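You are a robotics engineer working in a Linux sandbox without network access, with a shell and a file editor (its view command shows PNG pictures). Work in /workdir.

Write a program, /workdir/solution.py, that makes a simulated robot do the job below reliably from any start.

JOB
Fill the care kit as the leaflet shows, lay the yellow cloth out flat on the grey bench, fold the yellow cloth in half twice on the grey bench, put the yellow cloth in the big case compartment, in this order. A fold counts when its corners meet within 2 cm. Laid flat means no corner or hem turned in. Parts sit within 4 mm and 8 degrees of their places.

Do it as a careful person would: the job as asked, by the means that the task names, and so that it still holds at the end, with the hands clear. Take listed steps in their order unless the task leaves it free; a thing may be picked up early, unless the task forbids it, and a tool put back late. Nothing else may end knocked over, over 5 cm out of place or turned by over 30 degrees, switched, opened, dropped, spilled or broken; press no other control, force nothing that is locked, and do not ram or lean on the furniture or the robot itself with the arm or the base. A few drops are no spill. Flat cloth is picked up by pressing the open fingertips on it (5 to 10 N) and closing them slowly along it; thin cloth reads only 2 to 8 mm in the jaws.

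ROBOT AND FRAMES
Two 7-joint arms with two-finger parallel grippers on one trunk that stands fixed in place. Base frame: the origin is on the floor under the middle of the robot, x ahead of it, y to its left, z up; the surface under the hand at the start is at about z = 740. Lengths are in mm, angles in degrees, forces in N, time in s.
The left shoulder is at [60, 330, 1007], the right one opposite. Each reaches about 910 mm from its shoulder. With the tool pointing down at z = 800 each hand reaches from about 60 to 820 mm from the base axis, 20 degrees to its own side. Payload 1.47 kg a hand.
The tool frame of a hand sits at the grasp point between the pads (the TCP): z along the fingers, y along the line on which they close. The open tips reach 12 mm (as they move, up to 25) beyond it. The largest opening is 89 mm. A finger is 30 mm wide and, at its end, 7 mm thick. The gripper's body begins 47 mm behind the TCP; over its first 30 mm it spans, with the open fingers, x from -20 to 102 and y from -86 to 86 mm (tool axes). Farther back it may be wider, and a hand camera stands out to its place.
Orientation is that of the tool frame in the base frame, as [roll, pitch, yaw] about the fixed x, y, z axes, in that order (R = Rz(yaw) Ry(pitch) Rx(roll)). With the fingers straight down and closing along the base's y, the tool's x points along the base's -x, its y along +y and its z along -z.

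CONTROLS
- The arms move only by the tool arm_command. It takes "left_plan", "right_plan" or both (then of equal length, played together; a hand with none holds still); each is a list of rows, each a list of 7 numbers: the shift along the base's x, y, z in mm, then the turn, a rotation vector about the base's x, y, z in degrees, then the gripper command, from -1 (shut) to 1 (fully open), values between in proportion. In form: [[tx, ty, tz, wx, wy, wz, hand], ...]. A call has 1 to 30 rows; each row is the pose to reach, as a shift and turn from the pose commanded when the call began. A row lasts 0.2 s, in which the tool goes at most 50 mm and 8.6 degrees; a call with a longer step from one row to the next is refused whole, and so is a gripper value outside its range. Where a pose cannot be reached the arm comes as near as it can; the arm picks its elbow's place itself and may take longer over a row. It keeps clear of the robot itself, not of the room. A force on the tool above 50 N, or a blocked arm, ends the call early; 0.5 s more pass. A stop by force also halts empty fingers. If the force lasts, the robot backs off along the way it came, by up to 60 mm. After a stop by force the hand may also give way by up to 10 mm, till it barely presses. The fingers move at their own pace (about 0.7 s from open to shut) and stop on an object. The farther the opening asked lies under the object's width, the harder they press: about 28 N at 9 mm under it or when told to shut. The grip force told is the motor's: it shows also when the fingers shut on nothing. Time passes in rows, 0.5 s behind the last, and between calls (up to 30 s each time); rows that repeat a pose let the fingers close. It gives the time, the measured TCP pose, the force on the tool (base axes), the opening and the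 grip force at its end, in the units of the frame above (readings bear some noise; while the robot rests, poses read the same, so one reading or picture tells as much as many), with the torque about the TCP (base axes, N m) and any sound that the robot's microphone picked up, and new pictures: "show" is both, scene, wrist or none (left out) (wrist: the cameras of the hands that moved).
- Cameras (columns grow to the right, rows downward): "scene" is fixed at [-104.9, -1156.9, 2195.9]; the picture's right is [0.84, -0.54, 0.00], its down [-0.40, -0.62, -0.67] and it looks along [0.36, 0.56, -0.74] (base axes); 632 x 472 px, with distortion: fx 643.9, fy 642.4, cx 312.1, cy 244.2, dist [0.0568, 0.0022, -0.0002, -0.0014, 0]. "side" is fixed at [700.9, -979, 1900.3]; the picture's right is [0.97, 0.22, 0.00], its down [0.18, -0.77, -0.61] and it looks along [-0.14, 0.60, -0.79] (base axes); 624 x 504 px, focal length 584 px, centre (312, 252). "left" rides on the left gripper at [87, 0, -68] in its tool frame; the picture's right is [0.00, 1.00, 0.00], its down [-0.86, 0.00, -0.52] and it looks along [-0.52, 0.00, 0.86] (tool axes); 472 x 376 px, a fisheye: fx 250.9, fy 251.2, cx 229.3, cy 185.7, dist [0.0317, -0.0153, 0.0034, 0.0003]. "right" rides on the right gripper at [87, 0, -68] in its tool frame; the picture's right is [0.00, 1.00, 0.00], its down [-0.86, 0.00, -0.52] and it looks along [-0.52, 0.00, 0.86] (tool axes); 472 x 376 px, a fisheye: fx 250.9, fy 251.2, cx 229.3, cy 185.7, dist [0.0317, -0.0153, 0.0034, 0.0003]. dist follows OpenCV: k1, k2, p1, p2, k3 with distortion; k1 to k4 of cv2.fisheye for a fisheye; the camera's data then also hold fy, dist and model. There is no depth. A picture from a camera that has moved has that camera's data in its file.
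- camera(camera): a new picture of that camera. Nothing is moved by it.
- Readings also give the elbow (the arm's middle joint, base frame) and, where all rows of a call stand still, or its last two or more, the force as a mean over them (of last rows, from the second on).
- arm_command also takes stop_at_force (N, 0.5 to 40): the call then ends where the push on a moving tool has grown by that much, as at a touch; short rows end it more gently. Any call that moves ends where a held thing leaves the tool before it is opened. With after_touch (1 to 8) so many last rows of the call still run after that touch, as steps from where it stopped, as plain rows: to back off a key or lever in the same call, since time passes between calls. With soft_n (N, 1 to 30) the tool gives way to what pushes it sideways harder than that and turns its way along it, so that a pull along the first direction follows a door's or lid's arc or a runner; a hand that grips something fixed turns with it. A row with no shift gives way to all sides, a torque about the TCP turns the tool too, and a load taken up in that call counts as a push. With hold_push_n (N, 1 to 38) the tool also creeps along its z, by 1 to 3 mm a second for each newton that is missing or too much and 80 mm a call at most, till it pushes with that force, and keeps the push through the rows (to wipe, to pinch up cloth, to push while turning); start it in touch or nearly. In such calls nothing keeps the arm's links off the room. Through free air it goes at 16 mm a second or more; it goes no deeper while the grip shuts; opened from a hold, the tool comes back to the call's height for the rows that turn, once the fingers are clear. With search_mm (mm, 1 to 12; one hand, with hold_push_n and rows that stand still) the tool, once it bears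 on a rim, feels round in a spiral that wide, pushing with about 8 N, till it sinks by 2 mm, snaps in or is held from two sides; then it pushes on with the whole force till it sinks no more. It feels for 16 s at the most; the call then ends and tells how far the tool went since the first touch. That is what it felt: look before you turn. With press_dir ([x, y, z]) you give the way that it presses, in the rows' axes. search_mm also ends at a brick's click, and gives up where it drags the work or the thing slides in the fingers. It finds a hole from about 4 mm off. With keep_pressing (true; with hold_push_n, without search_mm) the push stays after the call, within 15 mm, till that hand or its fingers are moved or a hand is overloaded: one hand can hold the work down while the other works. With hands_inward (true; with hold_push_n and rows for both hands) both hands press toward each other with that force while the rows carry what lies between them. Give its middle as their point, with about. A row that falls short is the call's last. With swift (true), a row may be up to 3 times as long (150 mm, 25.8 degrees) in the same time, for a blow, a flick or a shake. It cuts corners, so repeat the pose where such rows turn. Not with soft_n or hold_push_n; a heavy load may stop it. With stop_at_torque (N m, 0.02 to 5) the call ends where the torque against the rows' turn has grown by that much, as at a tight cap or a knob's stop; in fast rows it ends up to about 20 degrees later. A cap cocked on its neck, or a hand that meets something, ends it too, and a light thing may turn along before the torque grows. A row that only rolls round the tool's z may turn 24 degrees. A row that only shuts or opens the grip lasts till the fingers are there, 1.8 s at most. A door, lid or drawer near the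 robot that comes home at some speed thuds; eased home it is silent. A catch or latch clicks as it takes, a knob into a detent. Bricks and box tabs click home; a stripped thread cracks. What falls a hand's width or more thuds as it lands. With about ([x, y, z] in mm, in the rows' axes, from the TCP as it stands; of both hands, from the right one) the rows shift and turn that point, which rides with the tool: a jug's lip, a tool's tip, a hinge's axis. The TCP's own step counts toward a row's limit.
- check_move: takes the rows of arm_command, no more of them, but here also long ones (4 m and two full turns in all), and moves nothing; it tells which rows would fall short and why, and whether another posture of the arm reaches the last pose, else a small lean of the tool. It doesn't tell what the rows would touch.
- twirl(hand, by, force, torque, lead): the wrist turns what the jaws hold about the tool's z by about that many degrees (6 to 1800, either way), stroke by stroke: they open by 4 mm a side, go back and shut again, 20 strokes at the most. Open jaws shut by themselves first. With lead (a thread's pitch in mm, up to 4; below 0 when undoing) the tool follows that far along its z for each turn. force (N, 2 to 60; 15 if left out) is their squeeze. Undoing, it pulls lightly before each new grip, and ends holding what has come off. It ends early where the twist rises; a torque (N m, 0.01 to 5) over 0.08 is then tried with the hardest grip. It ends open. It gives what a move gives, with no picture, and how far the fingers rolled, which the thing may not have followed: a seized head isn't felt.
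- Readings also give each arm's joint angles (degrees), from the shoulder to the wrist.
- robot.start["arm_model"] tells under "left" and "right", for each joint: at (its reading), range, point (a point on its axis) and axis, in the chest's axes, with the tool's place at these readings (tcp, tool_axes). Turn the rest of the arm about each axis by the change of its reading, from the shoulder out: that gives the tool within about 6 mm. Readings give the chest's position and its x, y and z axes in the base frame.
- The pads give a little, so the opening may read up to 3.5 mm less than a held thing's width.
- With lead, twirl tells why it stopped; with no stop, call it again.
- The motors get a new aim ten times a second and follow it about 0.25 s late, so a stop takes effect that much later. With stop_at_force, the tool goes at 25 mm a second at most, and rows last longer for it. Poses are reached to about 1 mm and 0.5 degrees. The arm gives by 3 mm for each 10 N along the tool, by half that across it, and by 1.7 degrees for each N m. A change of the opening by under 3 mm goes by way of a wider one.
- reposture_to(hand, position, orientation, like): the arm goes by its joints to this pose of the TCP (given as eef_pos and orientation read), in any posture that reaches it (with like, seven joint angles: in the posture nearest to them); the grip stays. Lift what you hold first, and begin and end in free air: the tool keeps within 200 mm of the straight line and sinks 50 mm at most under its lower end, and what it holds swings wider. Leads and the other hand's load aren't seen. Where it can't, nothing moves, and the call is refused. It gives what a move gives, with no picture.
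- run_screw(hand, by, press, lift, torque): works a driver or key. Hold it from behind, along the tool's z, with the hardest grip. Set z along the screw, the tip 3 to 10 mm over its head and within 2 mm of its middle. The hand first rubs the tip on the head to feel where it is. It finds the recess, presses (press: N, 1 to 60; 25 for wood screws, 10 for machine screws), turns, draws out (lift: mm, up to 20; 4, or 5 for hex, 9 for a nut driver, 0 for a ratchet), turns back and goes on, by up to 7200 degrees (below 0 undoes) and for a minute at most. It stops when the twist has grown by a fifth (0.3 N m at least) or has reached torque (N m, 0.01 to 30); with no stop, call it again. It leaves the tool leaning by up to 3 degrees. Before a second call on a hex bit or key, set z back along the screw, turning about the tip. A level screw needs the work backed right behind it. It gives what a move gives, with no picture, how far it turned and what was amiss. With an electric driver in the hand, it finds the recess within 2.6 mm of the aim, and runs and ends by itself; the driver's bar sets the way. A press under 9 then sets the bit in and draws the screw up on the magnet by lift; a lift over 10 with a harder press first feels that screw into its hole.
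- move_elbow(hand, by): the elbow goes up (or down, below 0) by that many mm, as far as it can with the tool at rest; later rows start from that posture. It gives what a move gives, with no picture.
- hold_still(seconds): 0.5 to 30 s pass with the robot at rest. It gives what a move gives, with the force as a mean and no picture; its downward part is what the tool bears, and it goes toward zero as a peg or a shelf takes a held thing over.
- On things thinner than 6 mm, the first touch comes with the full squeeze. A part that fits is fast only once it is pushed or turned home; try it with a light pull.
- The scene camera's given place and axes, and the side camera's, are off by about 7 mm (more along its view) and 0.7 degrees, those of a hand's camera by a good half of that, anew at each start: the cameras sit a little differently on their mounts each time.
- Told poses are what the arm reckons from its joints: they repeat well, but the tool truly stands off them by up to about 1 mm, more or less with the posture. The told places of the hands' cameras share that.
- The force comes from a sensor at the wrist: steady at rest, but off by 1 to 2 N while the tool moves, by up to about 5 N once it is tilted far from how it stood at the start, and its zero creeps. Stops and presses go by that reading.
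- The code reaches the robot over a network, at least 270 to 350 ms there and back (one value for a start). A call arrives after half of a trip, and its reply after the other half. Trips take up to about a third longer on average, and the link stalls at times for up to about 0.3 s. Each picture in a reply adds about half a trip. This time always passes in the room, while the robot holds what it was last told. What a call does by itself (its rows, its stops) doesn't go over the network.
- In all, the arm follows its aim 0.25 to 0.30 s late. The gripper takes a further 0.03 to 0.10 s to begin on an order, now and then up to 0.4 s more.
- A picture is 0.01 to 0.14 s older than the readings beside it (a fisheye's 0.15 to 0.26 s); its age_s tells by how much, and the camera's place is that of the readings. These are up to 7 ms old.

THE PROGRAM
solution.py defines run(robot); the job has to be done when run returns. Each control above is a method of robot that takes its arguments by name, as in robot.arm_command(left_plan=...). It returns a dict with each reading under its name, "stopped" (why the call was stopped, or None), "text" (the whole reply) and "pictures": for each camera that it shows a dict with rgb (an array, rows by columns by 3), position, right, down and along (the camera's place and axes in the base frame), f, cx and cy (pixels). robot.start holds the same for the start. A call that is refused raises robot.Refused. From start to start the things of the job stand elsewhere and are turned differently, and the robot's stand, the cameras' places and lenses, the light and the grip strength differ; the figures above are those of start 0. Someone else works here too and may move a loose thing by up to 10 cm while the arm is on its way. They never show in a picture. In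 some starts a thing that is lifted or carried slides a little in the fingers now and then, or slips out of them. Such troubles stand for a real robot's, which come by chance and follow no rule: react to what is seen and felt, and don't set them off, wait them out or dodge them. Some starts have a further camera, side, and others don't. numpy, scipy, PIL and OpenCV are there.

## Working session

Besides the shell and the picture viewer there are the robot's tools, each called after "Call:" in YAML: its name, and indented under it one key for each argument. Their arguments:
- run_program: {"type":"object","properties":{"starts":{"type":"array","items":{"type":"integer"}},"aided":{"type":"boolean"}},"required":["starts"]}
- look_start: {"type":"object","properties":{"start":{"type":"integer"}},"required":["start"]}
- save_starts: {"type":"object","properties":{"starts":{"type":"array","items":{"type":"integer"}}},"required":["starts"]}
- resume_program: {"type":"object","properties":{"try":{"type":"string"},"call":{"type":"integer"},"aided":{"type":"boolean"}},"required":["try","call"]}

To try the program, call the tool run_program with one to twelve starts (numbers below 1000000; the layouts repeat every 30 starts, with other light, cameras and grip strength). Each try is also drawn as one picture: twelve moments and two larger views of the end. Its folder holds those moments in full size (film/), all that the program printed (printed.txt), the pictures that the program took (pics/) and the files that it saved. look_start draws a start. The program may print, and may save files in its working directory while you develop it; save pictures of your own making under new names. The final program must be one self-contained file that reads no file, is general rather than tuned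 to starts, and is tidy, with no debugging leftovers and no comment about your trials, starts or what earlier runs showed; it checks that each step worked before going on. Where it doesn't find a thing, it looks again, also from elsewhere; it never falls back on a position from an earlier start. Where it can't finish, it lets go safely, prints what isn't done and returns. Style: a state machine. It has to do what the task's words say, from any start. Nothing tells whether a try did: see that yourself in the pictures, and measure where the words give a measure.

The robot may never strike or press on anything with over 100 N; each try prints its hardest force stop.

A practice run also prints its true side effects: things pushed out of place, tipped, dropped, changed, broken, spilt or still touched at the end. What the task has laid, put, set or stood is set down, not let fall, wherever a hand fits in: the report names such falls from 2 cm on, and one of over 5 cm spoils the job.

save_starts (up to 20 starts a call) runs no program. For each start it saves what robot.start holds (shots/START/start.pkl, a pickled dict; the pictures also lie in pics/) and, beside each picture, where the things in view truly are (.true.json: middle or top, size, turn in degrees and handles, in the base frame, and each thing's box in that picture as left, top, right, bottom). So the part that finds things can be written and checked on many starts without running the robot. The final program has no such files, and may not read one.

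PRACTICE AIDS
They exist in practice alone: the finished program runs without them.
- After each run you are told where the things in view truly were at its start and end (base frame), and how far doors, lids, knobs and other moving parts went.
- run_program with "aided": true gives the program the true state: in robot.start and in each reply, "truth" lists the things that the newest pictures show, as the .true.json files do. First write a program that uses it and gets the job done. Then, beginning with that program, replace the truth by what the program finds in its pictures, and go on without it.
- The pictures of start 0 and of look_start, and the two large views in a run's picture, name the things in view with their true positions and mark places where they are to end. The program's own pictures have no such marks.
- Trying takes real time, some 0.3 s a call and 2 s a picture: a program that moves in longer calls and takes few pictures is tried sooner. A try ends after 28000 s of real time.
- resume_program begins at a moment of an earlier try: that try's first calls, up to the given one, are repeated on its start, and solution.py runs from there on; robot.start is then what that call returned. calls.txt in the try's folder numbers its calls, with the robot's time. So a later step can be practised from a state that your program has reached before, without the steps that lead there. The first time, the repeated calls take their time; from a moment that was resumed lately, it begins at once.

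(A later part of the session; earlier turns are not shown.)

```bash
cd /workdir; cat src/b_motion.py src/f_cloth.py src/g_worker.py src/z_run.py
```

```text
# ---------------------------------------------------------------------- arms

class ArmModel:
    """Kinematics of one arm, to tell beforehand what it can reach."""

    def __init__(self, start, hand):
        model = start["arm_model"][hand]
        chest, axes = np.array(start["chest position"]), np.array(start["chest axes"]).T
        self.at = np.array(model["at"])
        self.low, self.high = np.array(model["range"]).T
        self.points = chest + np.array(model["point"]) @ axes.T
        self.axes = np.array(model["axis"]) @ axes.T
        self.tcp = chest + axes @ model["tcp"]
        self.tool = axes @ np.array(model["tool_axes"]).T
        self.shoulder = self.points[0]
        self.side = 1.0 if hand == "left" else -1.0

    def forward(self, joints):
        """The TCP, the tool's axes, and each joint's point and axis."""
        total, shift, points, axes = np.eye(3), np.zeros(3), [], []
        for point, axis, own in zip(self.points, self.axes, turn(self.axes * (joints - self.at)[:, None])):
            points.append(total @ point + shift)
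            axes.append(total @ axis)
            total = total @ own
            shift = points[-1] - total @ point
        return total @ self.tcp + shift, total @ self.tool, np.array(points), np.array(axes)

    def solve(self, place, tool, joints, margin=4.0):
        """Joint angles near the given ones for a pose, with the elbow kept up; None if out of reach."""
        joints = np.array(joints, float)
        for _ in range(40):
            tcp, now, points, axes = self.forward(joints)
            miss = vec((place - tcp) / 5, turn_vector(tool @ now.T))
            if norm(miss) < 0.2:
                return joints
            jacobian = np.vstack([np.cross(axes, tcp - points).T * np.radians(1) / 5, axes.T])
            inverse = jacobian.T @ np.linalg.inv(jacobian @ jacobian.T + 0.02 * np.eye(6))
            step = inverse @ miss
            joints = np.clip(joints + step * min(1.0, 20 / np.abs(step).max()), self.low + margin, self.high - margin)
        return None

    def heading(self, place):
        return bearing(place[:2] - self.shoulder[:2])

    def twist(self, place, tool):
        """How far the last joint is wound at a pose; it cannot pass from 360 on to 0."""
        return (yaw_and_lean(tool)[0] - self.heading(place - 247 * tool[:, 2])) % 360

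    def posture(self, place, tool):
        """The elbow-up posture for a pose, or None."""
        seed = [-self.side * self.heading(place - 247 * tool[:, 2]), 10, 0, 100, 0, 70,
                self.side * np.clip(self.twist(place, tool) - 180, -165, 165)]
        return self.solve(place, tool, seed)

    def links(self, place, tool):
        """Points along the arm from its elbow to its wrist, at a pose; None if that is out of reach."""
        joints = self.posture(place, tool)
        if joints is None or joints[5] < 20:
            return None
        elbow, forearm, wrist = self.forward(joints)[2][3:6]
        return np.vstack([np.linspace(elbow, forearm, 8), np.linspace(forearm, wrist, 4)])


class Arms:
    """Moves the hands through absolute poses and keeps the newest readings."""

    def __init__(self, robot):
        self.robot = robot
        self.readings = robot.start
        self.model = {hand: ArmModel(robot.start, hand) for hand in HANDS}
        self.asked = {hand: FULLY_OPEN if self.opening(hand) > 85 else 0.0 for hand in HANDS}

    def place(self, hand):
        return np.array(self.readings[hand + "_eef_pos"], float)

    def tool(self, hand):
        return Rotation.from_euler("xyz", self.readings[hand + "_orientation"], degrees=True).as_matrix()

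    def pose(self, hand):
        return Pose(self.place(hand), self.tool(hand))

    def opening(self, hand):
        return self.readings[hand + "_width"]

    def force(self, hand):
        return np.array(self.readings[hand + "_force"], float)

    def joints(self, hand):
        return np.array(self.readings[hand + "_joint angles"], float)

    def call(self, control, **arguments):
        try:
            reply = getattr(self.robot, control)(**arguments)
        except self.robot.Refused as refusal:
            raise Trouble(f"{control} was refused: {refusal}")
        if "left_eef_pos" in reply:
            self.readings = reply
        return reply

    def grip_value(self, hand):
        return float(np.clip(2 * self.asked[hand] / FULLY_OPEN - 1, -1, 1))

    def present_pose(self, hand):
        """Place, yaw and lean, the yaw counted as the last joint is wound."""
        model, place, tool = self.model[hand], self.place(hand), self.tool(hand)
        yaw, lean = yaw_and_lean(tool)
        wound = model.heading(place - 247 * tool[:, 2]) + 180 + model.side * self.joints(hand)[6]
        return vec(place, wound + wrap(yaw - wound), lean)

    def wound_pose(self, hand, place, tool, before):
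        """The same for a pose to come: the yaw is wound so that the last joint stays in its range."""
        if tool is None:
            return vec(place, before[3:])
        yaw, lean = yaw_and_lean(tool)
        heading = self.model[hand].heading(np.asarray(place) - 247 * tool[:, 2])
        near = before[3] + wrap(yaw - before[3])
        return vec(place, near if -12 < near - heading < 372 else heading + (yaw - heading) % 360, lean)

    def move(self, step=45.0, wait=0, turn_step=8.0, **options):
        """Takes left and/or right through lists of (place, tool axes or None), leg by leg together.
        Returns why it stopped early, or None."""
        legs = {hand: options.pop(hand) for hand in HANDS if hand in options}
        poses = {hand: [self.present_pose(hand)] for hand in legs}
        for leg in zip(*legs.values()):
            ends = {hand: self.wound_pose(hand, *goal, poses[hand][-1]) for hand, goal in zip(legs, leg)}
            changes = [ends[hand] - poses[hand][-1] for hand in legs]
            count = int(np.ceil(max(max(norm(c[:3]) / step, (abs(c[3]) + norm(c[4:])) / turn_step, 1) for c in changes)))
            for hand in legs:
                poses[hand] += list(np.linspace(poses[hand][-1], ends[hand], count + 1)[1:])
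        todo = {hand: poses[hand][1:] + poses[hand][-1:] * wait for hand in legs}
        while any(todo.values()):
            plans = {hand: self.rows_for(hand, todo[hand][:30]) for hand in legs}
            count = min(len(rows) for rows in plans.values())
            reply = self.call("arm_command", **{hand + "_plan": plans[hand][:count] for hand in legs}, **options)
            if reply["stopped"]:
                return reply["stopped"]
            for hand in legs:
                if norm(self.place(hand) - todo[hand][count - 1][:3]) > 12 or f"{hand} hand out of reach" in reply["text"]:
                    return f"the {hand} hand fell short"
                todo[hand] = todo[hand][count:]
        return None

    def rows_for(self, hand, poses):
        place, tool, yaw = self.place(hand), self.tool(hand), self.present_pose(hand)[3]
        rows = []
        for pose in poses:
            if abs(pose[3] - yaw) > 165:
                break
            rows.append([*map(float, pose[:3] - place), *map(float, turn_vector(down(pose[3], pose[4:]) @ tool.T)),
                         self.grip_value(hand)])
        return rows

    def go(self, **legs_and_options):
        """Like move, for ways that have to be gone to their end."""
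        stopped = self.move(**legs_and_options)
        if stopped:
            raise Trouble(stopped)

    def set_fingers(self, openings, steps=1, lead_in=0, **options):
        """Brings the fingers of some hands to these openings in some even steps, with the arms at rest."""
        plans = {}
        for hand, opening in openings.items():
            first = self.asked[hand] if self.asked[hand] > self.opening(hand) - 2 else self.opening(hand)
            plans[hand + "_plan"] = [[0] * 6 + [self.grip_value(hand)]] * lead_in
            for self.asked[hand] in np.linspace(first, opening, steps + 1)[1:]:
                plans[hand + "_plan"].append([0] * 6 + [self.grip_value(hand)])
            plans[hand + "_plan"].append([0] * 6 + [self.grip_value(hand)])
        return self.call("arm_command", **plans, **options)

    def reposture(self, hand, place, tool):
        """Brings an arm into its elbow-up posture; both ends have to lie in free air."""
        like = self.model[hand].posture(place, tool)
        if like is None:
            raise Trouble(f"the {hand} arm has no posture for {np.round(place)}")
        self.call("reposture_to", hand=hand, position=list(map(float, place)), like=list(map(float, like)),
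                  orientation=list(map(float, Rotation.from_matrix(tool).as_euler("xyz", degrees=True))))


# --------------------------------------------------------------------- cloth

SIDE = 312.0


def cross(a, b):
    return a[..., 0] * b[..., 1] - a[..., 1] * b[..., 0]


def left_of(direction):
    return vec(-direction[1], direction[0])


def fit_line(points):
    """A point on the line that fits these points best, and its direction, from the first toward the last."""
    x, y, *middle = cv2.fitLine(np.float32(points), cv2.DIST_HUBER, 0.8, 0.01, 0.01).ravel()
    return vec(middle), vec(x, y) * np.sign(vec(x, y) @ (points[-1] - points[0]) + 1e-9)


def meeting(one, other):
    """Where two lines meet."""
    return one[0] + one[1] * cross(other[0] - one[0], other[1]) / (cross(one[1], other[1]) + 1e-9)


@dataclass(eq=False)
class Tip:
    """A pointed place of the cloth's outline: the directions in which the outline runs back and on from it, how far
    it runs straight those ways, how far along the outline it lies, and its score for being like a bare corner."""
    place: np.ndarray
    sides: np.ndarray
    runs: np.ndarray
    along: int
    score: float

    @property
    def merit(self):
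        return 1 / (1 + np.exp(-self.score))

    @property
    def outward(self):
        return -unit(self.sides.sum(0))

    def pinch_place(self, hem):
        """Where fingers take this tip, and the direction of the pleat that they raise there. One ply buckles
        readily only along its weave, so the pleat runs along a side; a narrow tip has more plies and is straddled."""
        along, other = self.sides[hem], self.sides[1 - hem]
        if along @ other > 0.4:
            return self.place[:2] - 24 * self.outward, -self.outward
        return self.place[:2] + (31 * other + 16 * along) / abs(cross(along, other)), along


class Outline:
    """The cloth's outline in one view, cast on a level: points 1 mm apart that run anticlockwise."""

    def __init__(self, view, z, region):
        self.view, self.eye, self.z, self.area = view, view.pose().place, z, 0.0
        yellow = cv2.resize(view.share_of("yellow", 25) * view.clear, None, fx=3, fy=3, interpolation=cv2.INTER_CUBIC)
        yellow = cv2.morphologyEx(np.uint8(yellow > 0.5), cv2.MORPH_OPEN, np.ones((4, 4), np.uint8))
        for contour in cv2.findContours(yellow, cv2.RETR_EXTERNAL, cv2.CHAIN_APPROX_NONE)[0]:
            points = view.on_level((contour[:, 0] - 1) / 3, z)[:, :2]
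            area = cv2.contourArea(np.float32(points), True)
            if abs(area) > max(self.area, 4000) and region(points.mean(0)):
                self.area, self.points = abs(area), points[::int(np.sign(area))]
        if self.area:
            points = ndimage.gaussian_filter1d(self.points, 2, axis=0, mode="wrap")
            along = vec(0, np.cumsum(norm(np.diff(points, axis=0))))
            self.points = np.c_[tuple(np.interp(np.arange(along[-1]), along, column) for column in points.T)]
            margin = cv2.erode(view.clear, np.ones((7, 7)), borderValue=0)
            self.seen = sample(margin, view.project(np.insert(self.points, 2, z, axis=1))) > 0.99

    def shading(self, place, sides):
        """How unevenly the cloth is lit in the angle between two sides, as it is where it is creased."""
        pixels = self.view.project(np.insert(place + np.mgrid[5:26:2, 5:26:2].reshape(2, -1).T @ sides, 2, self.z, axis=1))
        light = sample(self.view.hsv, pixels)[:, 2]
        return np.clip(light.std() / light.mean(), 0.01, 0.3)

    def tips(self):
        """The outline's pointed places, scored by their angle, their sharpness and their smoothness."""
        back, ahead = (np.roll(self.points, -15 * way, 0) - np.roll(self.points, -3 * way, 0) for way in (-1, 1))
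        angles = np.degrees(np.arctan2(cross(ahead, back), np.sum(ahead * back, -1))) % 360
        angles += 4 * norm(np.roll(self.points, 3, 0) - np.roll(self.points, -3, 0))
        found = []
        for k in np.flatnonzero((angles == ndimage.minimum_filter1d(angles, 25, mode="wrap")) & (angles < 175)):
            steps = [(k + way * np.arange(4, 70)) % len(self.points) for way in (-1, 1)]
            lines = [fit_line(self.points[side[:17]]) for side in steps]
            place, sides = meeting(*lines), np.array([direction for _, direction in lines])
            angle = angle_between(*sides)
            blunt = norm(self.points - place).min() * np.tan(np.radians(angle / 2))
            if blunt < 14 and angle > 25 and self.seen[np.hstack(steps)[np.r_[:10, 66:76]]].all():
                runs = [np.argmax(vec(abs(cross(self.points[side] - point, direction)) > 1.2 + np.arange(66) / 20, 1))
                        for side, (point, direction) in zip(steps, lines)]
                score = np.interp(angle, [60, 80, 90, 170], [0.7, 0, 0, -7]) - 0.55 * blunt - np.log(2.5 * self.shading(place, sides))
                found.append(Tip(place, sides, vec(runs), k, score))
        return found


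class Cloth:
    """The cloth as two views show it."""

    def __init__(self, one, other):
        self.z, self.cover = one.z, min(one.area, other.area) / SIDE ** 2
        self.points = np.vstack([outline.points[outline.seen] for outline in (one, other)])
        self.middle = np.vstack([one.points, other.points]).mean(0)
        self.girth, self.whole = len(one.points), min(one.seen.mean(), other.seen.mean()) > 0.93
        self.fit_sides()
        self.tips = sorted([*self.matched_tips(one, other), *self.dog_ears(one)], key=lambda tip: -tip.merit)

    def matched_tips(self, one, other):
        """The tips that both views show. Their parallax gives their height; a raised one is seldom a corner."""
        others, base = other.tips(), other.eye[:2] - one.eye[:2]
        for tip in one.tips():
            for twin in others:
                shift = tip.place - twin.place
                parallax = shift @ unit(base)
                if abs(cross(unit(base), shift)) < 7 and -7 < parallax < 45 and tip.outward @ twin.outward > 0.8:
                    share = max(parallax, 0) / (norm(base) + parallax)
                    place = vec(tip.place, self.z) + share * (one.eye - vec(tip.place, self.z))
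                    score = (tip.score + twin.score) / 2 - 0.24 * np.clip(parallax, -1, 8)
                    yield Tip(place, unit(tip.sides + twin.sides), tip.runs + twin.runs, tip.along, score)
                    break

    def dog_ears(self, outline):
        """Tips for the corners that are turned in on a cloth which lies flat otherwise."""
        for k, corner in enumerate(self.corners):
            apart = norm(outline.points - corner)
            if self.is_taut() and 7.5 <= apart.min() < 30:
                yield Tip(vec(corner, self.z), unit(self.corners[[k - 1, k - 3]] - corner), vec(99, 99), np.argmin(apart), 4)

    def fit_sides(self):
        """Fits four straight sides to the outline. They give corners (anticlockwise) and lengths; ragged tells
        how far the outline strays from them, and clipped how far it stays short of a corner."""
        self.corners = np.float64(cv2.boxPoints(cv2.minAreaRect(np.float32(self.points))))
        for reach in (25, 10, 5):
            sides, lines = np.roll(self.corners, -1, 0) - self.corners, []
            for corner, side in zip(self.corners, sides):
                along = (self.points - corner) @ side / (side @ side)
                close = (abs(cross(unit(side), self.points - corner)) < reach) & (abs(along - 0.5) < 0.46)
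                lines.append(fit_line(self.points[close]) if close.sum() > 40 else (corner, unit(side)))
            self.corners = np.array([meeting(lines[k - 1], lines[k]) for k in range(4)])
        self.lengths = norm(np.roll(self.corners, -1, 0) - self.corners)
        self.ragged = np.min([abs(cross(direction, self.points - point)) for point, direction in lines], 0).max()
        self.clipped = max(norm(self.points - corner).min() for corner in self.corners)

    def frame(self, direction):
        """The middle of the four corners, the axis between two sides that runs nearest to a direction,
        and the cloth's length along that axis and across it."""
        halves = (self.corners + np.roll(self.corners, -1, 0)) / 2
        axes = halves - np.roll(halves, 2, 0)
        k = np.argmax(unit(axes) @ direction)
        return self.corners.mean(0), unit(axes[k]), norm(axes[k]), norm(axes[k - 1])

    def long_way(self, direction):
        """The direction of the longest side, the way round that is nearer to the given one."""
        side = unit(np.roll(self.corners, -1, 0) - self.corners)[np.argmax(self.lengths)]
        return side * np.sign(side @ direction)

    def strays_from(self, outline):
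        """How far another outline runs from this one."""
        if not outline.area or not outline.seen.any():
            return np.inf
        return np.median(norm(outline.points[outline.seen][::5, None] - self.points).min(1))

    def is_taut(self):
        """Whether the four sides have their full length and stand square."""
        return self.lengths.min() > SIDE - 11 and np.ptp(norm(self.corners[:2] - self.corners[2:])) < 20 and self.cover > 0.9

    def lies_flat(self):
        return self.is_taut() and self.ragged < 6.5 and self.clipped < 7.5

    def measures(self, length, width, unseen=0.0):
        """Whether the outline is that of a neat fold of this size, of which so much may hang out of sight."""
        over = np.sort(self.lengths) - [width, width, length, length]
        return -16 - unseen < over.min() and over.max() < 12 and self.ragged < 13 + unseen / 5

    def is_spread(self):
        """Whether the outline is that of the whole square, short only by what wrinkles take up."""
        diagonals = norm(self.corners[:2] - self.corners[2:])
        return self.cover > 0.74 and 245 < self.lengths.min() and self.lengths.max() < SIDE + 20 and np.ptp(diagonals) < 70

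    def outermost(self):
        """The points of the outline that lie farthest out toward the four corners."""
        return self.points[np.argmax(self.points @ (self.corners - self.corners.mean(0)).T, 0)]

    def hems(self):
        """Pairs of tips that may be the ends of one hem, for the left and the right hand: what each is worth,
        and whether the cloth lies on the robot's side of the hem."""
        for left, right in permutations(self.tips[:6], 2):
            span, way = (left.place - right.place)[:2], wrap(left.along - right.along, self.girth)
            if 80 < norm(span) < SIDE + 25 and unit(span)[1] > -0.1:
                likely = np.interp(abs(way), [70, 110, 290, 335, 365], [0.1, 1, 1, 0.6, 0.1]) * np.interp(norm(span), [316, 326], [1, 0.1])
                yield left.merit * right.merit * likely * (0.7 + 0.3 * unit(span)[1]), left, right, way > 0


def bench_end(view, start, outward):
    """How far the bench goes on from a place along a direction; None if the view shows no edge there."""
    points = start + np.arange(400.0)[:, None, None] * outward + np.c_[-90:91:6] * left_of(outward)
    pixels = view.project(np.insert(points, 2, BENCH_Z, axis=2))
    bare = sample(cv2.erode(view.clear * (view.share_of("yellow") < 0.1), np.ones((13, 13))), pixels) > 0.99
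    change = norm(ndimage.gaussian_filter1d(sample(view.rgb, pixels), 2, axis=0, order=1))
    steps = np.ma.median(np.ma.array(change, mask=~bare), axis=1).filled(0) * (bare.sum(1) > 6)
    peaks = np.flatnonzero((steps == ndimage.maximum_filter1d(steps, 11)) & (steps > 11))
    return next((k - 3.0 for k in peaks if 5 < k < 395), None)


# -------------------------------------------------------------------- worker

def eye(target, yaw, height, slant):
    """The tool pose from which a hand's camera sees a target from that height, slanting along the yaw."""
    axes = down(yaw, toward(yaw) * (slant - 31))
    camera = vec(target) + vec(-toward(yaw) * height * np.tan(np.radians(slant - 8)), height)
    return Pose(camera - axes @ [87, 0, -68], axes)


PARKED = {"left": Pose([400, 330, 1050], down(270)), "right": Pose([400, -400, 1050], down(90))}


class Worker:
    """What the robot knows of the bench, and the ways of looking and moving that all states share."""

    def __init__(self, robot):
        self.arms = Arms(robot)
        self.cameras = {hand: Camera() for hand in HANDS}
        self.case = self.board = self.leaflet = None
        self.furniture = Ground()
        self.loose = {}
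        self.seated = []
        self.move = self.in_hand = self.carry_on = self.seat_in_case = None
        self.missed = False

    def standing(self):
        """The parts that are not in a hand, with their poses."""
        return {**self.loose, **{part: self.case @ part.seat() for part in self.seated}}

    def room(self, hand="right", without=None):
        ground = self.furniture
        for part, pose in self.standing().items():
            if part is not without:
                ground = ground.with_points(pose(part.shell))
        return Room(ground, self.arms.model[hand])

    def view(self, hand):
        picture = self.arms.call("camera", camera=hand)["pictures"][hand]
        return View(picture, self.cameras[hand], self.arms.pose(hand), self.arms.opening(hand))

    def look(self, hand, poses):
        """Views from those of the poses that the arm reaches."""
        views, room = [], self.room(hand)
        for pose in poses:
            if room.reaches(pose):
                self.travel(hand, pose, room)
                views.append(self.view(hand))
        return views

    def travel(self, hand, goal, room=None):
        """Goes to a pose, rising on the way as far as the hand and its load need to clear everything."""
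        arms, ground = self.arms, (room or self.room(hand)).wide
        points = np.vstack(hand_points(arms.opening(hand), arms.asked[hand]))
        if self.in_hand and self.in_hand[0] == hand:
            points = np.vstack([points, self.in_hand[1](self.move.part.rims)])
        first = arms.present_pose(hand)
        change = arms.wound_pose(hand, *goal, first) - first
        count = int(max(norm(change[:3]) / 30, (abs(change[3]) + norm(change[4:])) / 7.5)) + 2
        poses = [Pose(pose[:3], down(pose[3], pose[4:])) for pose in np.linspace(first, first + change, count)]
        lack = np.array([14 - ground.clearance(pose(points)).min() for pose in poses])
        lifts = np.max(lack - 25 * np.maximum(abs(np.arange(count) - np.c_[:count]) - 1, 0), 1, initial=0)
        arms.go(**{hand: [pose.raised(lift) for pose, lift in zip(poses, lifts)][int(lifts[0] == 0):] + [goal]}, wait=2)

    def feel_along(self, hand, goal, force=4.0, step=2.5):
        """Goes slowly to a pose, or till the hand meets something; returns how far it then is from it."""
        self.arms.move(**{hand: [goal]}, step=step, stop_at_force=force)
        return norm(self.arms.place(hand) - goal.place)

    def back_off(self, hand, by):
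        self.arms.go(**{hand: [self.arms.pose(hand) @ Pose([0, 0, -by])]}, step=20)

    def rise(self, hand, by):
        self.arms.go(**{hand: [self.arms.pose(hand).raised(by)]}, step=20)


# ------------------------------------------------------------ the state machine

def run(robot):
    job = ClothStates(robot)
    state, visits, troubles = job.get_ready, Counter(), Counter()
    while state and visits[state.__name__] < 40 and max(troubles.values(), default=0) < 8:
        visits[state.__name__] += 1
        try:
            state = state()
        except (Trouble, ValueError, cv2.error) as trouble:
            print(f"{state.__name__}: {trouble}")
            troubles[str(trouble)] += 1
            state = job.recover
    job.finish()
```

```bash
cd /workdir; cat src/a_geometry.py src/h_kit.py src/e_grips.py
```

```text
from collections import Counter
from contextlib import suppress
from copy import copy
from dataclasses import dataclass
from itertools import permutations, product

import cv2
import numpy as np
from scipy import ndimage, optimize
from scipy.spatial.transform import Rotation

# Lengths are in mm, angles in degrees, forces in N; places are in the base frame.
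BENCH_Z = 740.0
HANDS = ("left", "right")
UP = np.array([0.0, 0.0, 1.0])
FULLY_OPEN = 88.8
HOVER_Z = BENCH_Z + 140


class Trouble(Exception):
    """A step did not work; the machine recovers and looks anew."""


# ------------------------------------------------------------------ geometry

def vec(*parts):
    return np.hstack(parts).astype(float)


def norm(v):
    return np.linalg.norm(v, axis=-1)


def unit(v):
    v = np.asarray(v, float)
    return v / np.maximum(norm(v), 1e-9)[..., None]


def turn(rotation_vector):
    return Rotation.from_rotvec(rotation_vector, degrees=True).as_matrix()


def turn_vector(matrix):
    return Rotation.from_matrix(matrix).as_rotvec(degrees=True)


def swing(a, b):
    """The shortest turn that takes direction a to direction b."""
    axis = np.cross(a, b)
    return turn(unit(axis) * np.degrees(np.arctan2(norm(axis), np.dot(a, b))))


def angle_between(a, b):
    return np.degrees(np.arccos(np.clip(np.sum(unit(a) * unit(b), axis=-1), -1, 1)))


def bearing(v):
    return np.degrees(np.arctan2(v[1], v[0]))


def toward(angle):
    return np.array([np.cos(np.radians(angle)), np.sin(np.radians(angle))])


def wrap(angle, period=360.0):
    return (angle + period / 2) % period - period / 2


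def down(yaw, lean=(0.0, 0.0)):
    """Tool axes with the fingers down. The camera rides on the side opposite to the yaw's
    direction; the fingertips are swung along the level vector lean by its length in degrees."""
    return turn([lean[1], -lean[0], 0]) @ turn([0, 0, yaw]) @ np.diag([-1.0, 1.0, -1.0])


def yaw_and_lean(axes):
    lean = swing(-UP, axes[:, 2])
    about = turn_vector(lean)
    return bearing(-(lean.T @ axes)[:, 0]), np.array([-about[1], about[0]])


class Pose:
    """A place with axes; pose(points) takes a thing's own points to the frame in which it stands."""

    def __init__(self, place=(0, 0, 0), axes=np.eye(3)):
        self.place, self.axes = np.array(place, float), np.array(axes, float)

    def __call__(self, points):
        return np.asarray(points, float) @ self.axes.T + self.place

    def __matmul__(self, other):
        return Pose(self(other.place), self.axes @ other.axes)

    def __iter__(self):
        return iter((self.place, self.axes))

    def own(self, points):
        return (np.asarray(points, float) - self.place) @ self.axes

    def inverse(self):
        return Pose(self.own([0, 0, 0]), self.axes.T)

    def raised(self, by):
        return Pose(self.place + by * UP, self.axes)

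    def moved(self, change):
        """Shifted by change[:3] and turned about its place by the rotation vector change[3:]."""
        return Pose(self.place + change[:3], turn(change[3:]) @ self.axes)


def level_pose(x, y, z, yaw):
    return Pose([x, y, z], turn([0, 0, yaw]))


def tip_reach(opening):
    """How far the fingertips stand out beyond the TCP."""
    return float(np.interp(opening, [0, 15, 30, 50, 70, 89], [25.0, 25.5, 25.1, 23.2, 19.1, 12.5]))


# ------------------------------------------------------- states: the care kit

class KitStates(Worker):
    """Each state does one step, checks it and returns the next state."""
    FREE_SPOTS = [(80, -330), (-20, -280), (180, -350), (40, 270), (-40, 270), (140, 320)]
    HANDOVER = vec(430, 0, 930)

    def get_ready(self):
        self.arms.go(left=[(PARKED["left"].place, None)])
        for hand in HANDS:
            self.arms.reposture(hand, *PARKED[hand])
        return self.find_case

    def find_case(self):
        """Finds the case, then measures it from several sides, which also tells how the camera sits."""
        shape = Case(self.seated)
        for y in (-360, -120, -560, 100):
            views = self.look("right", [eye((470, y, 760), 90, 400, 20)])
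            case, score = shape.seek(views, rectangle(150, 800, y - 350, y + 350, 765, 10), self.case)
            if score > 0.45:
                break
        else:
            raise Trouble("the case is not in sight")
        yaw = bearing(case.axes[:, 0])
        views += self.look("right", [eye(case([0, -100, 0]), yaw + side, 230 if self.in_hand else 190, 25) for side in (90, 180, 270)])
        on_rim = near(case, [50, 50, 0.05], [0.03, 0.03, 20])
        case, _ = fit_to_edges(shape, case, views, on_rim, (14, 8), remount=True)
        for view in views:
            self.hide_parts(view, case)
        shape.open_pockets = [part for part in PARTS if part not in self.seated]
        case, share = fit_to_edges(shape, case, views, on_rim, (4, 2, 2), remount=True)
        if share < 0.45:
            raise Trouble("the case could not be measured")
        self.case = case
        self.board = self.board or self.case @ Pose([72, 0, -30])
        if self.leaflet:
            self.furniture = furnished(self.board, self.case, self.leaflet)
        return self.seat_part if self.in_hand else self.find_parts

    def hide_parts(self, view, case):
        for part in self.seated:
            view.hide((case @ part.seat())(part.rims[part.rims[:, 2] > 6 - part.half_height]))
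        if self.in_hand:
            view.hide((view.hand_pose @ self.in_hand[1])(self.move.part.rims))

    def refit_case(self, views):
        """Follows the case if it has shifted a little; False if the views do not show it near its place."""
        shape, views = Case(), [copy(view) for view in views]
        shape.open_pockets = [part for part in PARTS if part not in self.seated]
        for view in views:
            self.hide_parts(view, self.case)
        for reaches in ((6, 3, 2), (12, 6, 3, 2)) if views else ():
            case, share = fit_to_edges(shape, self.case, views, near(self.case, [4, 4, 0.05], [0.03, 0.03, 0.7]), reaches)
            if share > 0.4:
                self.case = case
                return True
        return False

    def find_parts(self):
        """Looks over the board for the parts that are not seated, and farther afield for any that is missing."""
        self.arms.asked["right"] = FULLY_OPEN
        wanted, found, views = [part for part in PARTS if part not in self.seated], {}, []
        for spots in ([(128, 110), (128, -110)], [(-70, 200), (-70, -220)], [(200, 280), (200, -300)]):
            targets = [self.board(vec(spot, 8)) for spot in spots]
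            sights = [eye(target, 290, 290, 30) for target in targets] + [eye(target, 70, 290, 30) for target in targets[::-1]]
            views += self.look("right", sights if self.arms.present_pose("right")[3] > 180 else sights[::-1])
            self.leaflet = self.leaflet or Leaflet().seek(views, self.board @ Pose([258, 0, -12]))[0]
            self.furniture = furnished(self.board, self.case, self.leaflet)
            points = self.board(np.mgrid[-220:380:7, -420:380:7, -4:80:12].reshape(3, -1).T)
            points = points[self.furniture.clearance(points) > 4]
            for part in wanted:
                if part not in found:
                    pose, trust = part.seek(views, points, self.furniture)
                    if trust > 0.48:
                        found[part] = part.settled(pose, self.furniture)
                    elif self.sits_right(part, views):
                        self.seated.append(part)
            self.loose, wanted = found, [part for part in wanted if part not in self.seated]
            if len(found) == len(wanted):
                break
        return self.choose_move

    def choose_move(self):
        """Plans for the next part of the leaflet: into its pocket if that can be done in one go,
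        else to a better place or stance; if no grip fits, a neighbour is moved away."""
        due = next((part for part in PARTS if part not in self.seated), None)
        if due is None:
            return self.check_kit
        if due not in self.loose:
            raise Trouble(f"the {due.name} is not in sight")
        room, pose = self.room(without=due), self.loose[due]
        move = plan_move(due, grips_on(due), pose, turned_ways(due, self.case @ due.seat()), room, 30)
        if move:
            self.move, self.seat_in_case, self.carry_on = move, self.case.inverse() @ move.goal, self.seat_part
            return self.take_part
        distances = {part: norm(other.place - pose.place) for part, other in self.loose.items()}
        for part in sorted(distances, key=distances.get):
            move, self.carry_on = self.plan_detour(part) if distances[part] < 130 else (None, None)
            if move:
                self.move = move
                return self.take_part
        raise Trouble(f"no grip fits the {due.name}")

    def free_stances(self, part, room, stances, spots=FREE_SPOTS):
        """The part with these axes on the free spots of the bench."""
        places = [vec(self.board(vec(x - 72, y, 0))[:2], BENCH_Z) for x, y in spots]
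        places = [place for place in places if room.ground.clearance(place + rectangle(-60, 60, -60, 60, 1, 6)).min() > 0]
        return [Pose(place - UP * (part.rims @ axes[2]).min(), axes) for place in places for axes in stances]

    def plan_detour(self, part):
        """A move that leaves a part upright on a free spot, or at least nearer to that, and the state that ends it."""
        room, pose = self.room(without=part), self.loose[part]
        upright = turn(np.outer(range(0, 360, 15), UP))
        if part.stretch and part.tilt(pose) > 55:
            rolls, roll = ((90, -90), -45) if part.tilt(pose) < 135 else ((180,), -135)
            goals = [Pose(self.HANDOVER, turn([0, 0, yaw]) @ turn([roll, 0, 0])) for yaw in (0, -30, 30)]
            goals = [way for goal in goals for way in turned_ways(part, goal)]
            return plan_move(part, end_grips_on(part, rolls), pose, goals, room, 55), self.hand_over
        lying = [axes @ turn([0, pitch, 0]) for axes in upright[::3] for pitch in (90, -90)]
        for stances in (upright, lying)[:1 if part.stretch else 2]:
            move = plan_move(part, grips_on(part, -1 if part.tilt(pose) > 130 else 1), pose, self.free_stances(part, room, stances), room, 75)
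            if move:
                return move, self.set_aside
        return None, None

    def take_part(self):
        """Checks from close by that the part is still there, grips it and lifts it."""
        arms, move, part = self.arms, self.move, self.move.part
        arms.asked["right"] = move.opening
        self.travel("right", backed_off(move.start @ move.grip, HOVER_Z))
        view = self.view("right")
        pose, share = fit_to_edges(part, move.start, [view], part.resting_doubt(move.start))
        if share < 0.42:
            raise Trouble(f"the {part.name} is no longer where it was seen")
        grasp = pose @ move.grip
        depth = tip_reach(move.opening) - move.grip.own(part.rims)[:, 2].min()
        arms.go(right=[backed_off(grasp, HOVER_Z - 15), grasp @ Pose([0, 0, -depth - 6])], step=20)
        if self.feel_along("right", grasp, step=4) > 4:
            raise Trouble(f"the fingers met something above the {part.name}")
        self.grip_part("right", pose)
        del self.loose[part]
        arms.go(right=[arms.pose("right").raised(8) @ Pose([0, 0, -25])], step=10)
        return self.carry_on

    def grip_part(self, hand, pose):
        """Shuts the fingers on the part at that pose, which brings it to their middle."""
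        part = self.move.part
        held = part.squeezed(self.arms.pose(hand).inverse() @ pose)
        self.arms.set_fingers({hand: 0})
        if not -8 < self.arms.opening(hand) - width_in(part, held.inverse()) < 3:
            raise Trouble(f"the fingers did not close on the {part.name}")
        self.in_hand = hand, held

    def see_load(self, view):
        """Measures how the part sits in the fingers, where it may have slid or swung."""
        (hand, held), part, tool = self.in_hand, self.move.part, view.hand_pose
        fits = []
        for sag, pitch, handicap in ((0, 0, 0), (4, 0, 0.1), (8, 0, 0.15), (13, 0, 0.2), (18, 0, 0.2), (3, 12, 0.15), (3, -12, 0.15)):
            start = (tool @ held.moved(vec(0, 0, 0, 0, pitch, 0))).raised(-sag)
            pose, share = fit_to_edges(part, start, [view], near(start, [3, 0.3, 2], [0.5, 6, 1], tool.axes))
            fits.append((share - handicap, pose))
        share, pose = max(fits, key=lambda fit: fit[0])
        if share > 0.3:
            self.in_hand = hand, tool.inverse() @ pose

    def holding(self, pose):
        """The tool's pose that gives the part in hand this pose."""
        return pose @ self.in_hand[1].inverse()

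    def seat_part(self):
        """Lines the part up over its pocket by sight, and feels it down to the pocket's floor."""
        arms, part = self.arms, self.move.part
        self.travel("right", self.holding(self.case @ self.seat_in_case).raised(36))
        view = self.view("right")
        self.see_load(view)
        if not self.refit_case([view]):
            self.rise("right", 50)
            return self.find_case
        home = self.holding(self.case @ self.seat_in_case)
        arms.go(right=[home.raised(30)], step=10, wait=1)
        self.feel_along("right", home.raised(-1.5))
        if self.missed and arms.place("right")[2] > home.place[2] + 7:
            arms.call("arm_command", right_plan=[[0] * 6 + [-1]] * 3, hold_push_n=6, search_mm=4, press_dir=[0, 0, -1])
        self.missed = arms.place("right")[2] > home.place[2] + 7
        if self.missed:
            self.rise("right", 15)
            return self.seat_part
        self.release("right")
        self.seated.append(part)
        if not self.sits_right(part, [self.view("right")]):
            return self.check_kit
        return self.choose_move

    def release(self, hand):
        part, held = self.move.part, self.in_hand[1]
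        pose = self.arms.pose(hand) @ held
        self.arms.set_fingers({hand: width_in(part, held.inverse()) + 7})
        self.in_hand = None
        self.rise(hand, 70)
        return pose

    def sits_right(self, part, views):
        seat = self.case @ part.seat()
        pose, share = fit_to_edges(part, seat, views, near(seat, 1.5, 2))
        return share > 0.38 and norm(pose.place - seat.place) < 5.5 and part.tilt(pose) < 7

    def put_down(self, hand, goal):
        """Lowers the part in hand till it stands, and lets go of it."""
        self.travel(hand, self.holding(goal).raised(30))
        if hand == "right":
            self.see_load(self.view(hand))
        self.arms.go(**{hand: [self.holding(goal).raised(24)]}, step=10)
        self.feel_along(hand, self.holding(goal).raised(-8))
        self.loose[self.move.part] = self.move.part.settled(self.release(hand), self.furniture)

    def set_aside(self):
        self.put_down("right", self.move.goal)
        return self.choose_move

    def hand_over(self):
        """Passes the brush to the left hand, which sets it down a quarter turn nearer to upright."""
        arms, part = self.arms, self.move.part
        self.travel("right", self.holding(self.move.goal))
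        self.see_load(self.view("right"))
        right = arms.pose("right")
        pose = right @ self.in_hand[1]
        length = pose.axes[:, 0] * np.sign(pose.axes[0, 0])
        fingers = max(np.vstack([pose.axes.T[1:], -pose.axes.T[1:]]), key=lambda side: side @ [0, -1, -1])
        end = pose.place - length * END_GRIP * np.sign((right.place - pose.place) @ length)
        left = Pose(end - 21 * fingers, np.c_[length, np.cross(fingers, length), fingers])
        held, room = left.inverse() @ pose, self.room("left")
        stances = [down(yaw) @ held.axes for yaw in (225, 270)]
        goals = self.free_stances(part, room, stances, [spot for spot in self.FREE_SPOTS if spot[1] > 0])
        goals = [goal for goal in goals if room.reaches(goal @ held.inverse())]
        arms.asked["left"] = width_in(part, held.inverse()) + 16
        if not goals or gap_between(left, arms.asked["left"], right, arms.opening("right")) < 1:
            raise Trouble("there is no room to pass the brush over")
        self.travel("left", left @ Pose([0, 0, -110]))
        arms.go(left=[left @ Pose([0, 0, -28])], step=20)
        if self.feel_along("left", left, step=4) > 4:
            self.back_off("left", 100)
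            raise Trouble("the left hand met something at the brush")
        self.grip_part("left", pose)
        self.move.start = goals[0]
        arms.set_fingers({"right": arms.opening("right") + 14})
        self.back_off("right", 100)
        self.travel("right", PARKED["right"])
        self.put_down("left", goals[0])
        self.travel("left", PARKED["left"])
        return self.choose_move

    def view_case(self, *sides):
        """The right camera's views of the foam, slanting along these bearings in the case's axes."""
        self.arms.asked["right"] = FULLY_OPEN
        return self.look("right", [eye(self.case([0, -100, 0]), bearing(self.case.axes[:, 0]) + side, 220, 25) for side in sides])

    def check_kit(self):
        """Looks into the case from two sides; a part that does not sit in its pocket is looked for again."""
        views = self.view_case(90, 180)
        if not self.refit_case(views):
            return self.find_case
        count, self.seated = len(self.seated), [part for part in self.seated if self.sits_right(part, views)]
        if len(self.seated) < count:
            return self.find_case
        return self.choose_move if count < len(PARTS) else self.measure_bench

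    def recover_kit(self):
        """Puts back what is still held, brings the hands clear and looks anew."""
        arms = self.arms
        if self.in_hand and arms.opening(self.in_hand[0]) > 8:
            self.put_down(self.in_hand[0], self.move.start)
        self.in_hand = None
        for hand in HANDS:
            if arms.place(hand)[2] < HOVER_Z - 10:
                arms.set_fingers({hand: max(self.move.opening, arms.opening(hand))})
                arms.go(**{hand: [backed_off(arms.pose(hand), HOVER_Z)]}, step=20)
        for hand in HANDS:
            if norm(arms.place(hand) - PARKED[hand].place) > 20:
                arms.move(**{hand: [arms.pose(hand).raised(max(BENCH_Z + 220 - arms.place(hand)[2], 0))]})
                arms.reposture(hand, *PARKED[hand])
        return self.find_case if self.case else self.get_ready


# --------------------------------------------------------------------- grips

END_GRIP = 28.0


def hand_points(*openings):
    """Points all over a hand at these openings, in its tool axes: those of the fingers, and the others."""
    fingers = surface([box for opening in openings for box in hand_boxes(opening)[:4]], 8)
    return fingers, surface(hand_boxes(max(openings))[4:], 22)


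def gap_between(one, one_opening, other, other_opening):
    """How far apart two hands are at these poses."""
    points = other.own(one(np.vstack(hand_points(one_opening))))[:, None]
    low, high = hand_boxes(other_opening).transpose(1, 0, 2)
    return outside_by(np.maximum(low - points, points - high)).min()


class Room:
    """Tells where a hand fits in among the things on the bench, and where its arm reaches."""

    def __init__(self, ground, model):
        self.ground, self.model = ground, model
        self.tight, self.snug, self.wide = (ground.widened(by) for by in (2, 6, 12))

    def cost(self, places, axes, openings, steepest):
        """What speaks against each of many tool poses; infinite where one is impossible."""
        tilt = angle_between(axes[:, :, 2], -UP)
        wrist = places - 247 * axes[:, :, 2] - self.model.shoulder
        twist = abs(wrap(bearing(-axes[:, :, 0].T) - bearing(wrist.T)))
        cost = 2.5 * (tilt / steepest) ** 2 + np.maximum(norm(wrist) - 660, 0) / 30 + np.maximum(70 - twist, 0) / 60
        outward = np.sum(axes[:, :2, 2] * unit(wrist[:, :2]), -1)
        cost += 4 * np.maximum(outward - 0.45, 0)
        cost[(tilt > steepest + 0.5) | (norm(wrist) > 715) | (outward > 0.72)] = np.inf
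        left = np.isfinite(cost)
        fingers, others = (points @ axes[left].transpose(0, 2, 1) + places[left, None] for points in hand_points(*openings))
        on_the_way = others - 45 * axes[left, None, :, 2]
        for ground, points, least, penalty in ((self.tight, fingers, 1.0, np.inf), (self.snug, fingers, 1.0, 1.0),
                                               (self.wide, fingers, 1.0, 0.3), (self.wide, fingers, 3.0, 0.3),
                                               (self.snug, others, 4.0, np.inf), (self.wide, others, 10.0, 0.7),
                                               (self.snug, on_the_way, 4.0, np.inf)):
            cost[left] += np.where(ground.clearance(points).min(1, initial=np.inf) < least, penalty, 0)
        return cost

    def reaches(self, pose):
        """Whether the arm can take that pose, with its links clear of everything."""
        links = self.model.links(*pose)
        return links is not None and self.wide.clearance(links[:, None] + 50 * np.vstack([np.eye(3), -np.eye(3)])).min() > 10


def grips_on(part, side=1):
    """Ways to hold a part across its width, from its top's side (1) or its bottom's (-1):
    the tool's pose in the part's frame, and what speaks against it."""
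    radii, heights = part.profile[1:-1].T
    widest = [z for z in np.arange(heights[0], heights[-1]) if np.interp(z, heights, radii) > part.radius - 1.2]
    tip, grips = tip_reach(2 * part.radius), []
    for pitch, rise, depth, slide in product(range(-90, 91, 15), (4, 14, 19, 28), (1, 8), (0, -22, 22) if part.stretch else (0,)):
        axes = turn([0, pitch, 0]) @ down(0)
        fingertips = vec(slide + depth * axes[0, 2], 0, rise + 15 * abs(axes[0, 2]) - part.half_height)
        grip = Pose(axes=np.diag([1, side, side])) @ Pose(fingertips - tip * axes[:, 2], axes)
        line = grip.own([[slide, 0, z] for z in widest])
        contact = np.sum((abs(line[:, 0]) < 15) & (line[:, 2] < tip) & (line[:, 2] > tip - 35))
        if contact >= 8 and grip.own(part.rims)[:, 2].min() > -41 and (pitch or depth == 1):
            grips.append((grip, max(20 - contact, 0) / 10 + abs(slide) / 30 + (pitch != 0) * (8 - depth) / 14))
    return grips


def end_grips_on(part, rolls):
    """Ways to hold a long part near one end, from the sides that these turns about its length bring up."""
    grips = []
    for roll, askew, pitch, slide in product(rolls, (0, -14, 14), (0, 15, 30), (-END_GRIP, END_GRIP)):
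        axes = turn([roll + askew, 0, 0]) @ turn([0, pitch * np.sign(slide), 0]) @ down(0)
        grips.append((Pose(vec(slide, 0, 0) - 21 * axes[:, 2], axes), pitch / 30 + abs(askew) / 6))
    return grips


def width_in(part, grip):
    return np.ptp(grip.own(part.rims)[:, 1])


def turned_ways(part, pose):
    """The poses that cannot be told from this one, as the part is round or alike at both ends."""
    if not part.stretch:
        pose = pose @ level_pose(0, 0, 0, bearing(pose.axes[2]))
    return [pose @ level_pose(0, 0, 0, spin) for spin in range(0, 360, 180 if part.stretch else 15)]


def backed_off(pose, height):
    """The pose from which a hand comes in along its fingers, with its TCP at least at that height."""
    return pose @ Pose([0, 0, min((height - pose.place[2]) / pose.axes[2, 2], -65)])


@dataclass
class Move:
    """A plan to take a part from where it is to a goal."""
    part: Part
    grip: Pose
    opening: float
    start: Pose
    goal: Pose


def plan_move(part, grips, pose, goals, room, steepest):
    """The best Move of a part to any of the goals, with the tool leaning there by no more than steepest;
    None if there is none."""
    if not goals:
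        return None
    starts, width = turned_ways(part, pose), width_in(part, grips[0][0])
    openings = (width + 14, width + 7)

    def costs(poses, opening, limit):
        places = np.stack([pose([grip.place for grip, _ in grips]) for pose in poses], 1).reshape(-1, 3)
        axes = np.stack([pose.axes @ [grip.axes for grip, _ in grips] for pose in poses], 1).reshape(-1, 3, 3)
        return room.cost(places, axes, (opening, width), limit).reshape(len(grips), -1)

    taking = np.stack([costs(starts, openings[0], 48), costs(starts, openings[1], 48) + 1], -1)
    if np.isinf(taking).all():
        return None
    leaving = costs(goals, openings[1], steepest) + np.c_[[cost for _, cost in grips]]
    for _ in range(120):
        k = np.argmin(taking.min((1, 2)) + leaving.min(1))
        (start, opening), goal = divmod(np.argmin(taking[k]), 2), np.argmin(leaving[k])
        take, leave = starts[start] @ grips[k][0], goals[goal] @ grips[k][0]
        if not np.isfinite(taking[k, start, opening] + leaving[k, goal]):
            break
        alike = [np.allclose(grip.axes, grips[k][0].axes) for grip, _ in grips]
        if not (room.reaches(take) and room.reaches(backed_off(take, HOVER_Z))):
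            taking[alike, start] = np.inf
        elif not (room.reaches(leave) and room.reaches(leave.raised(70))):
            leaving[alike, goal] = np.inf
        else:
            return Move(part, grips[k][0], openings[opening], starts[start], goals[goal])
    return None
```

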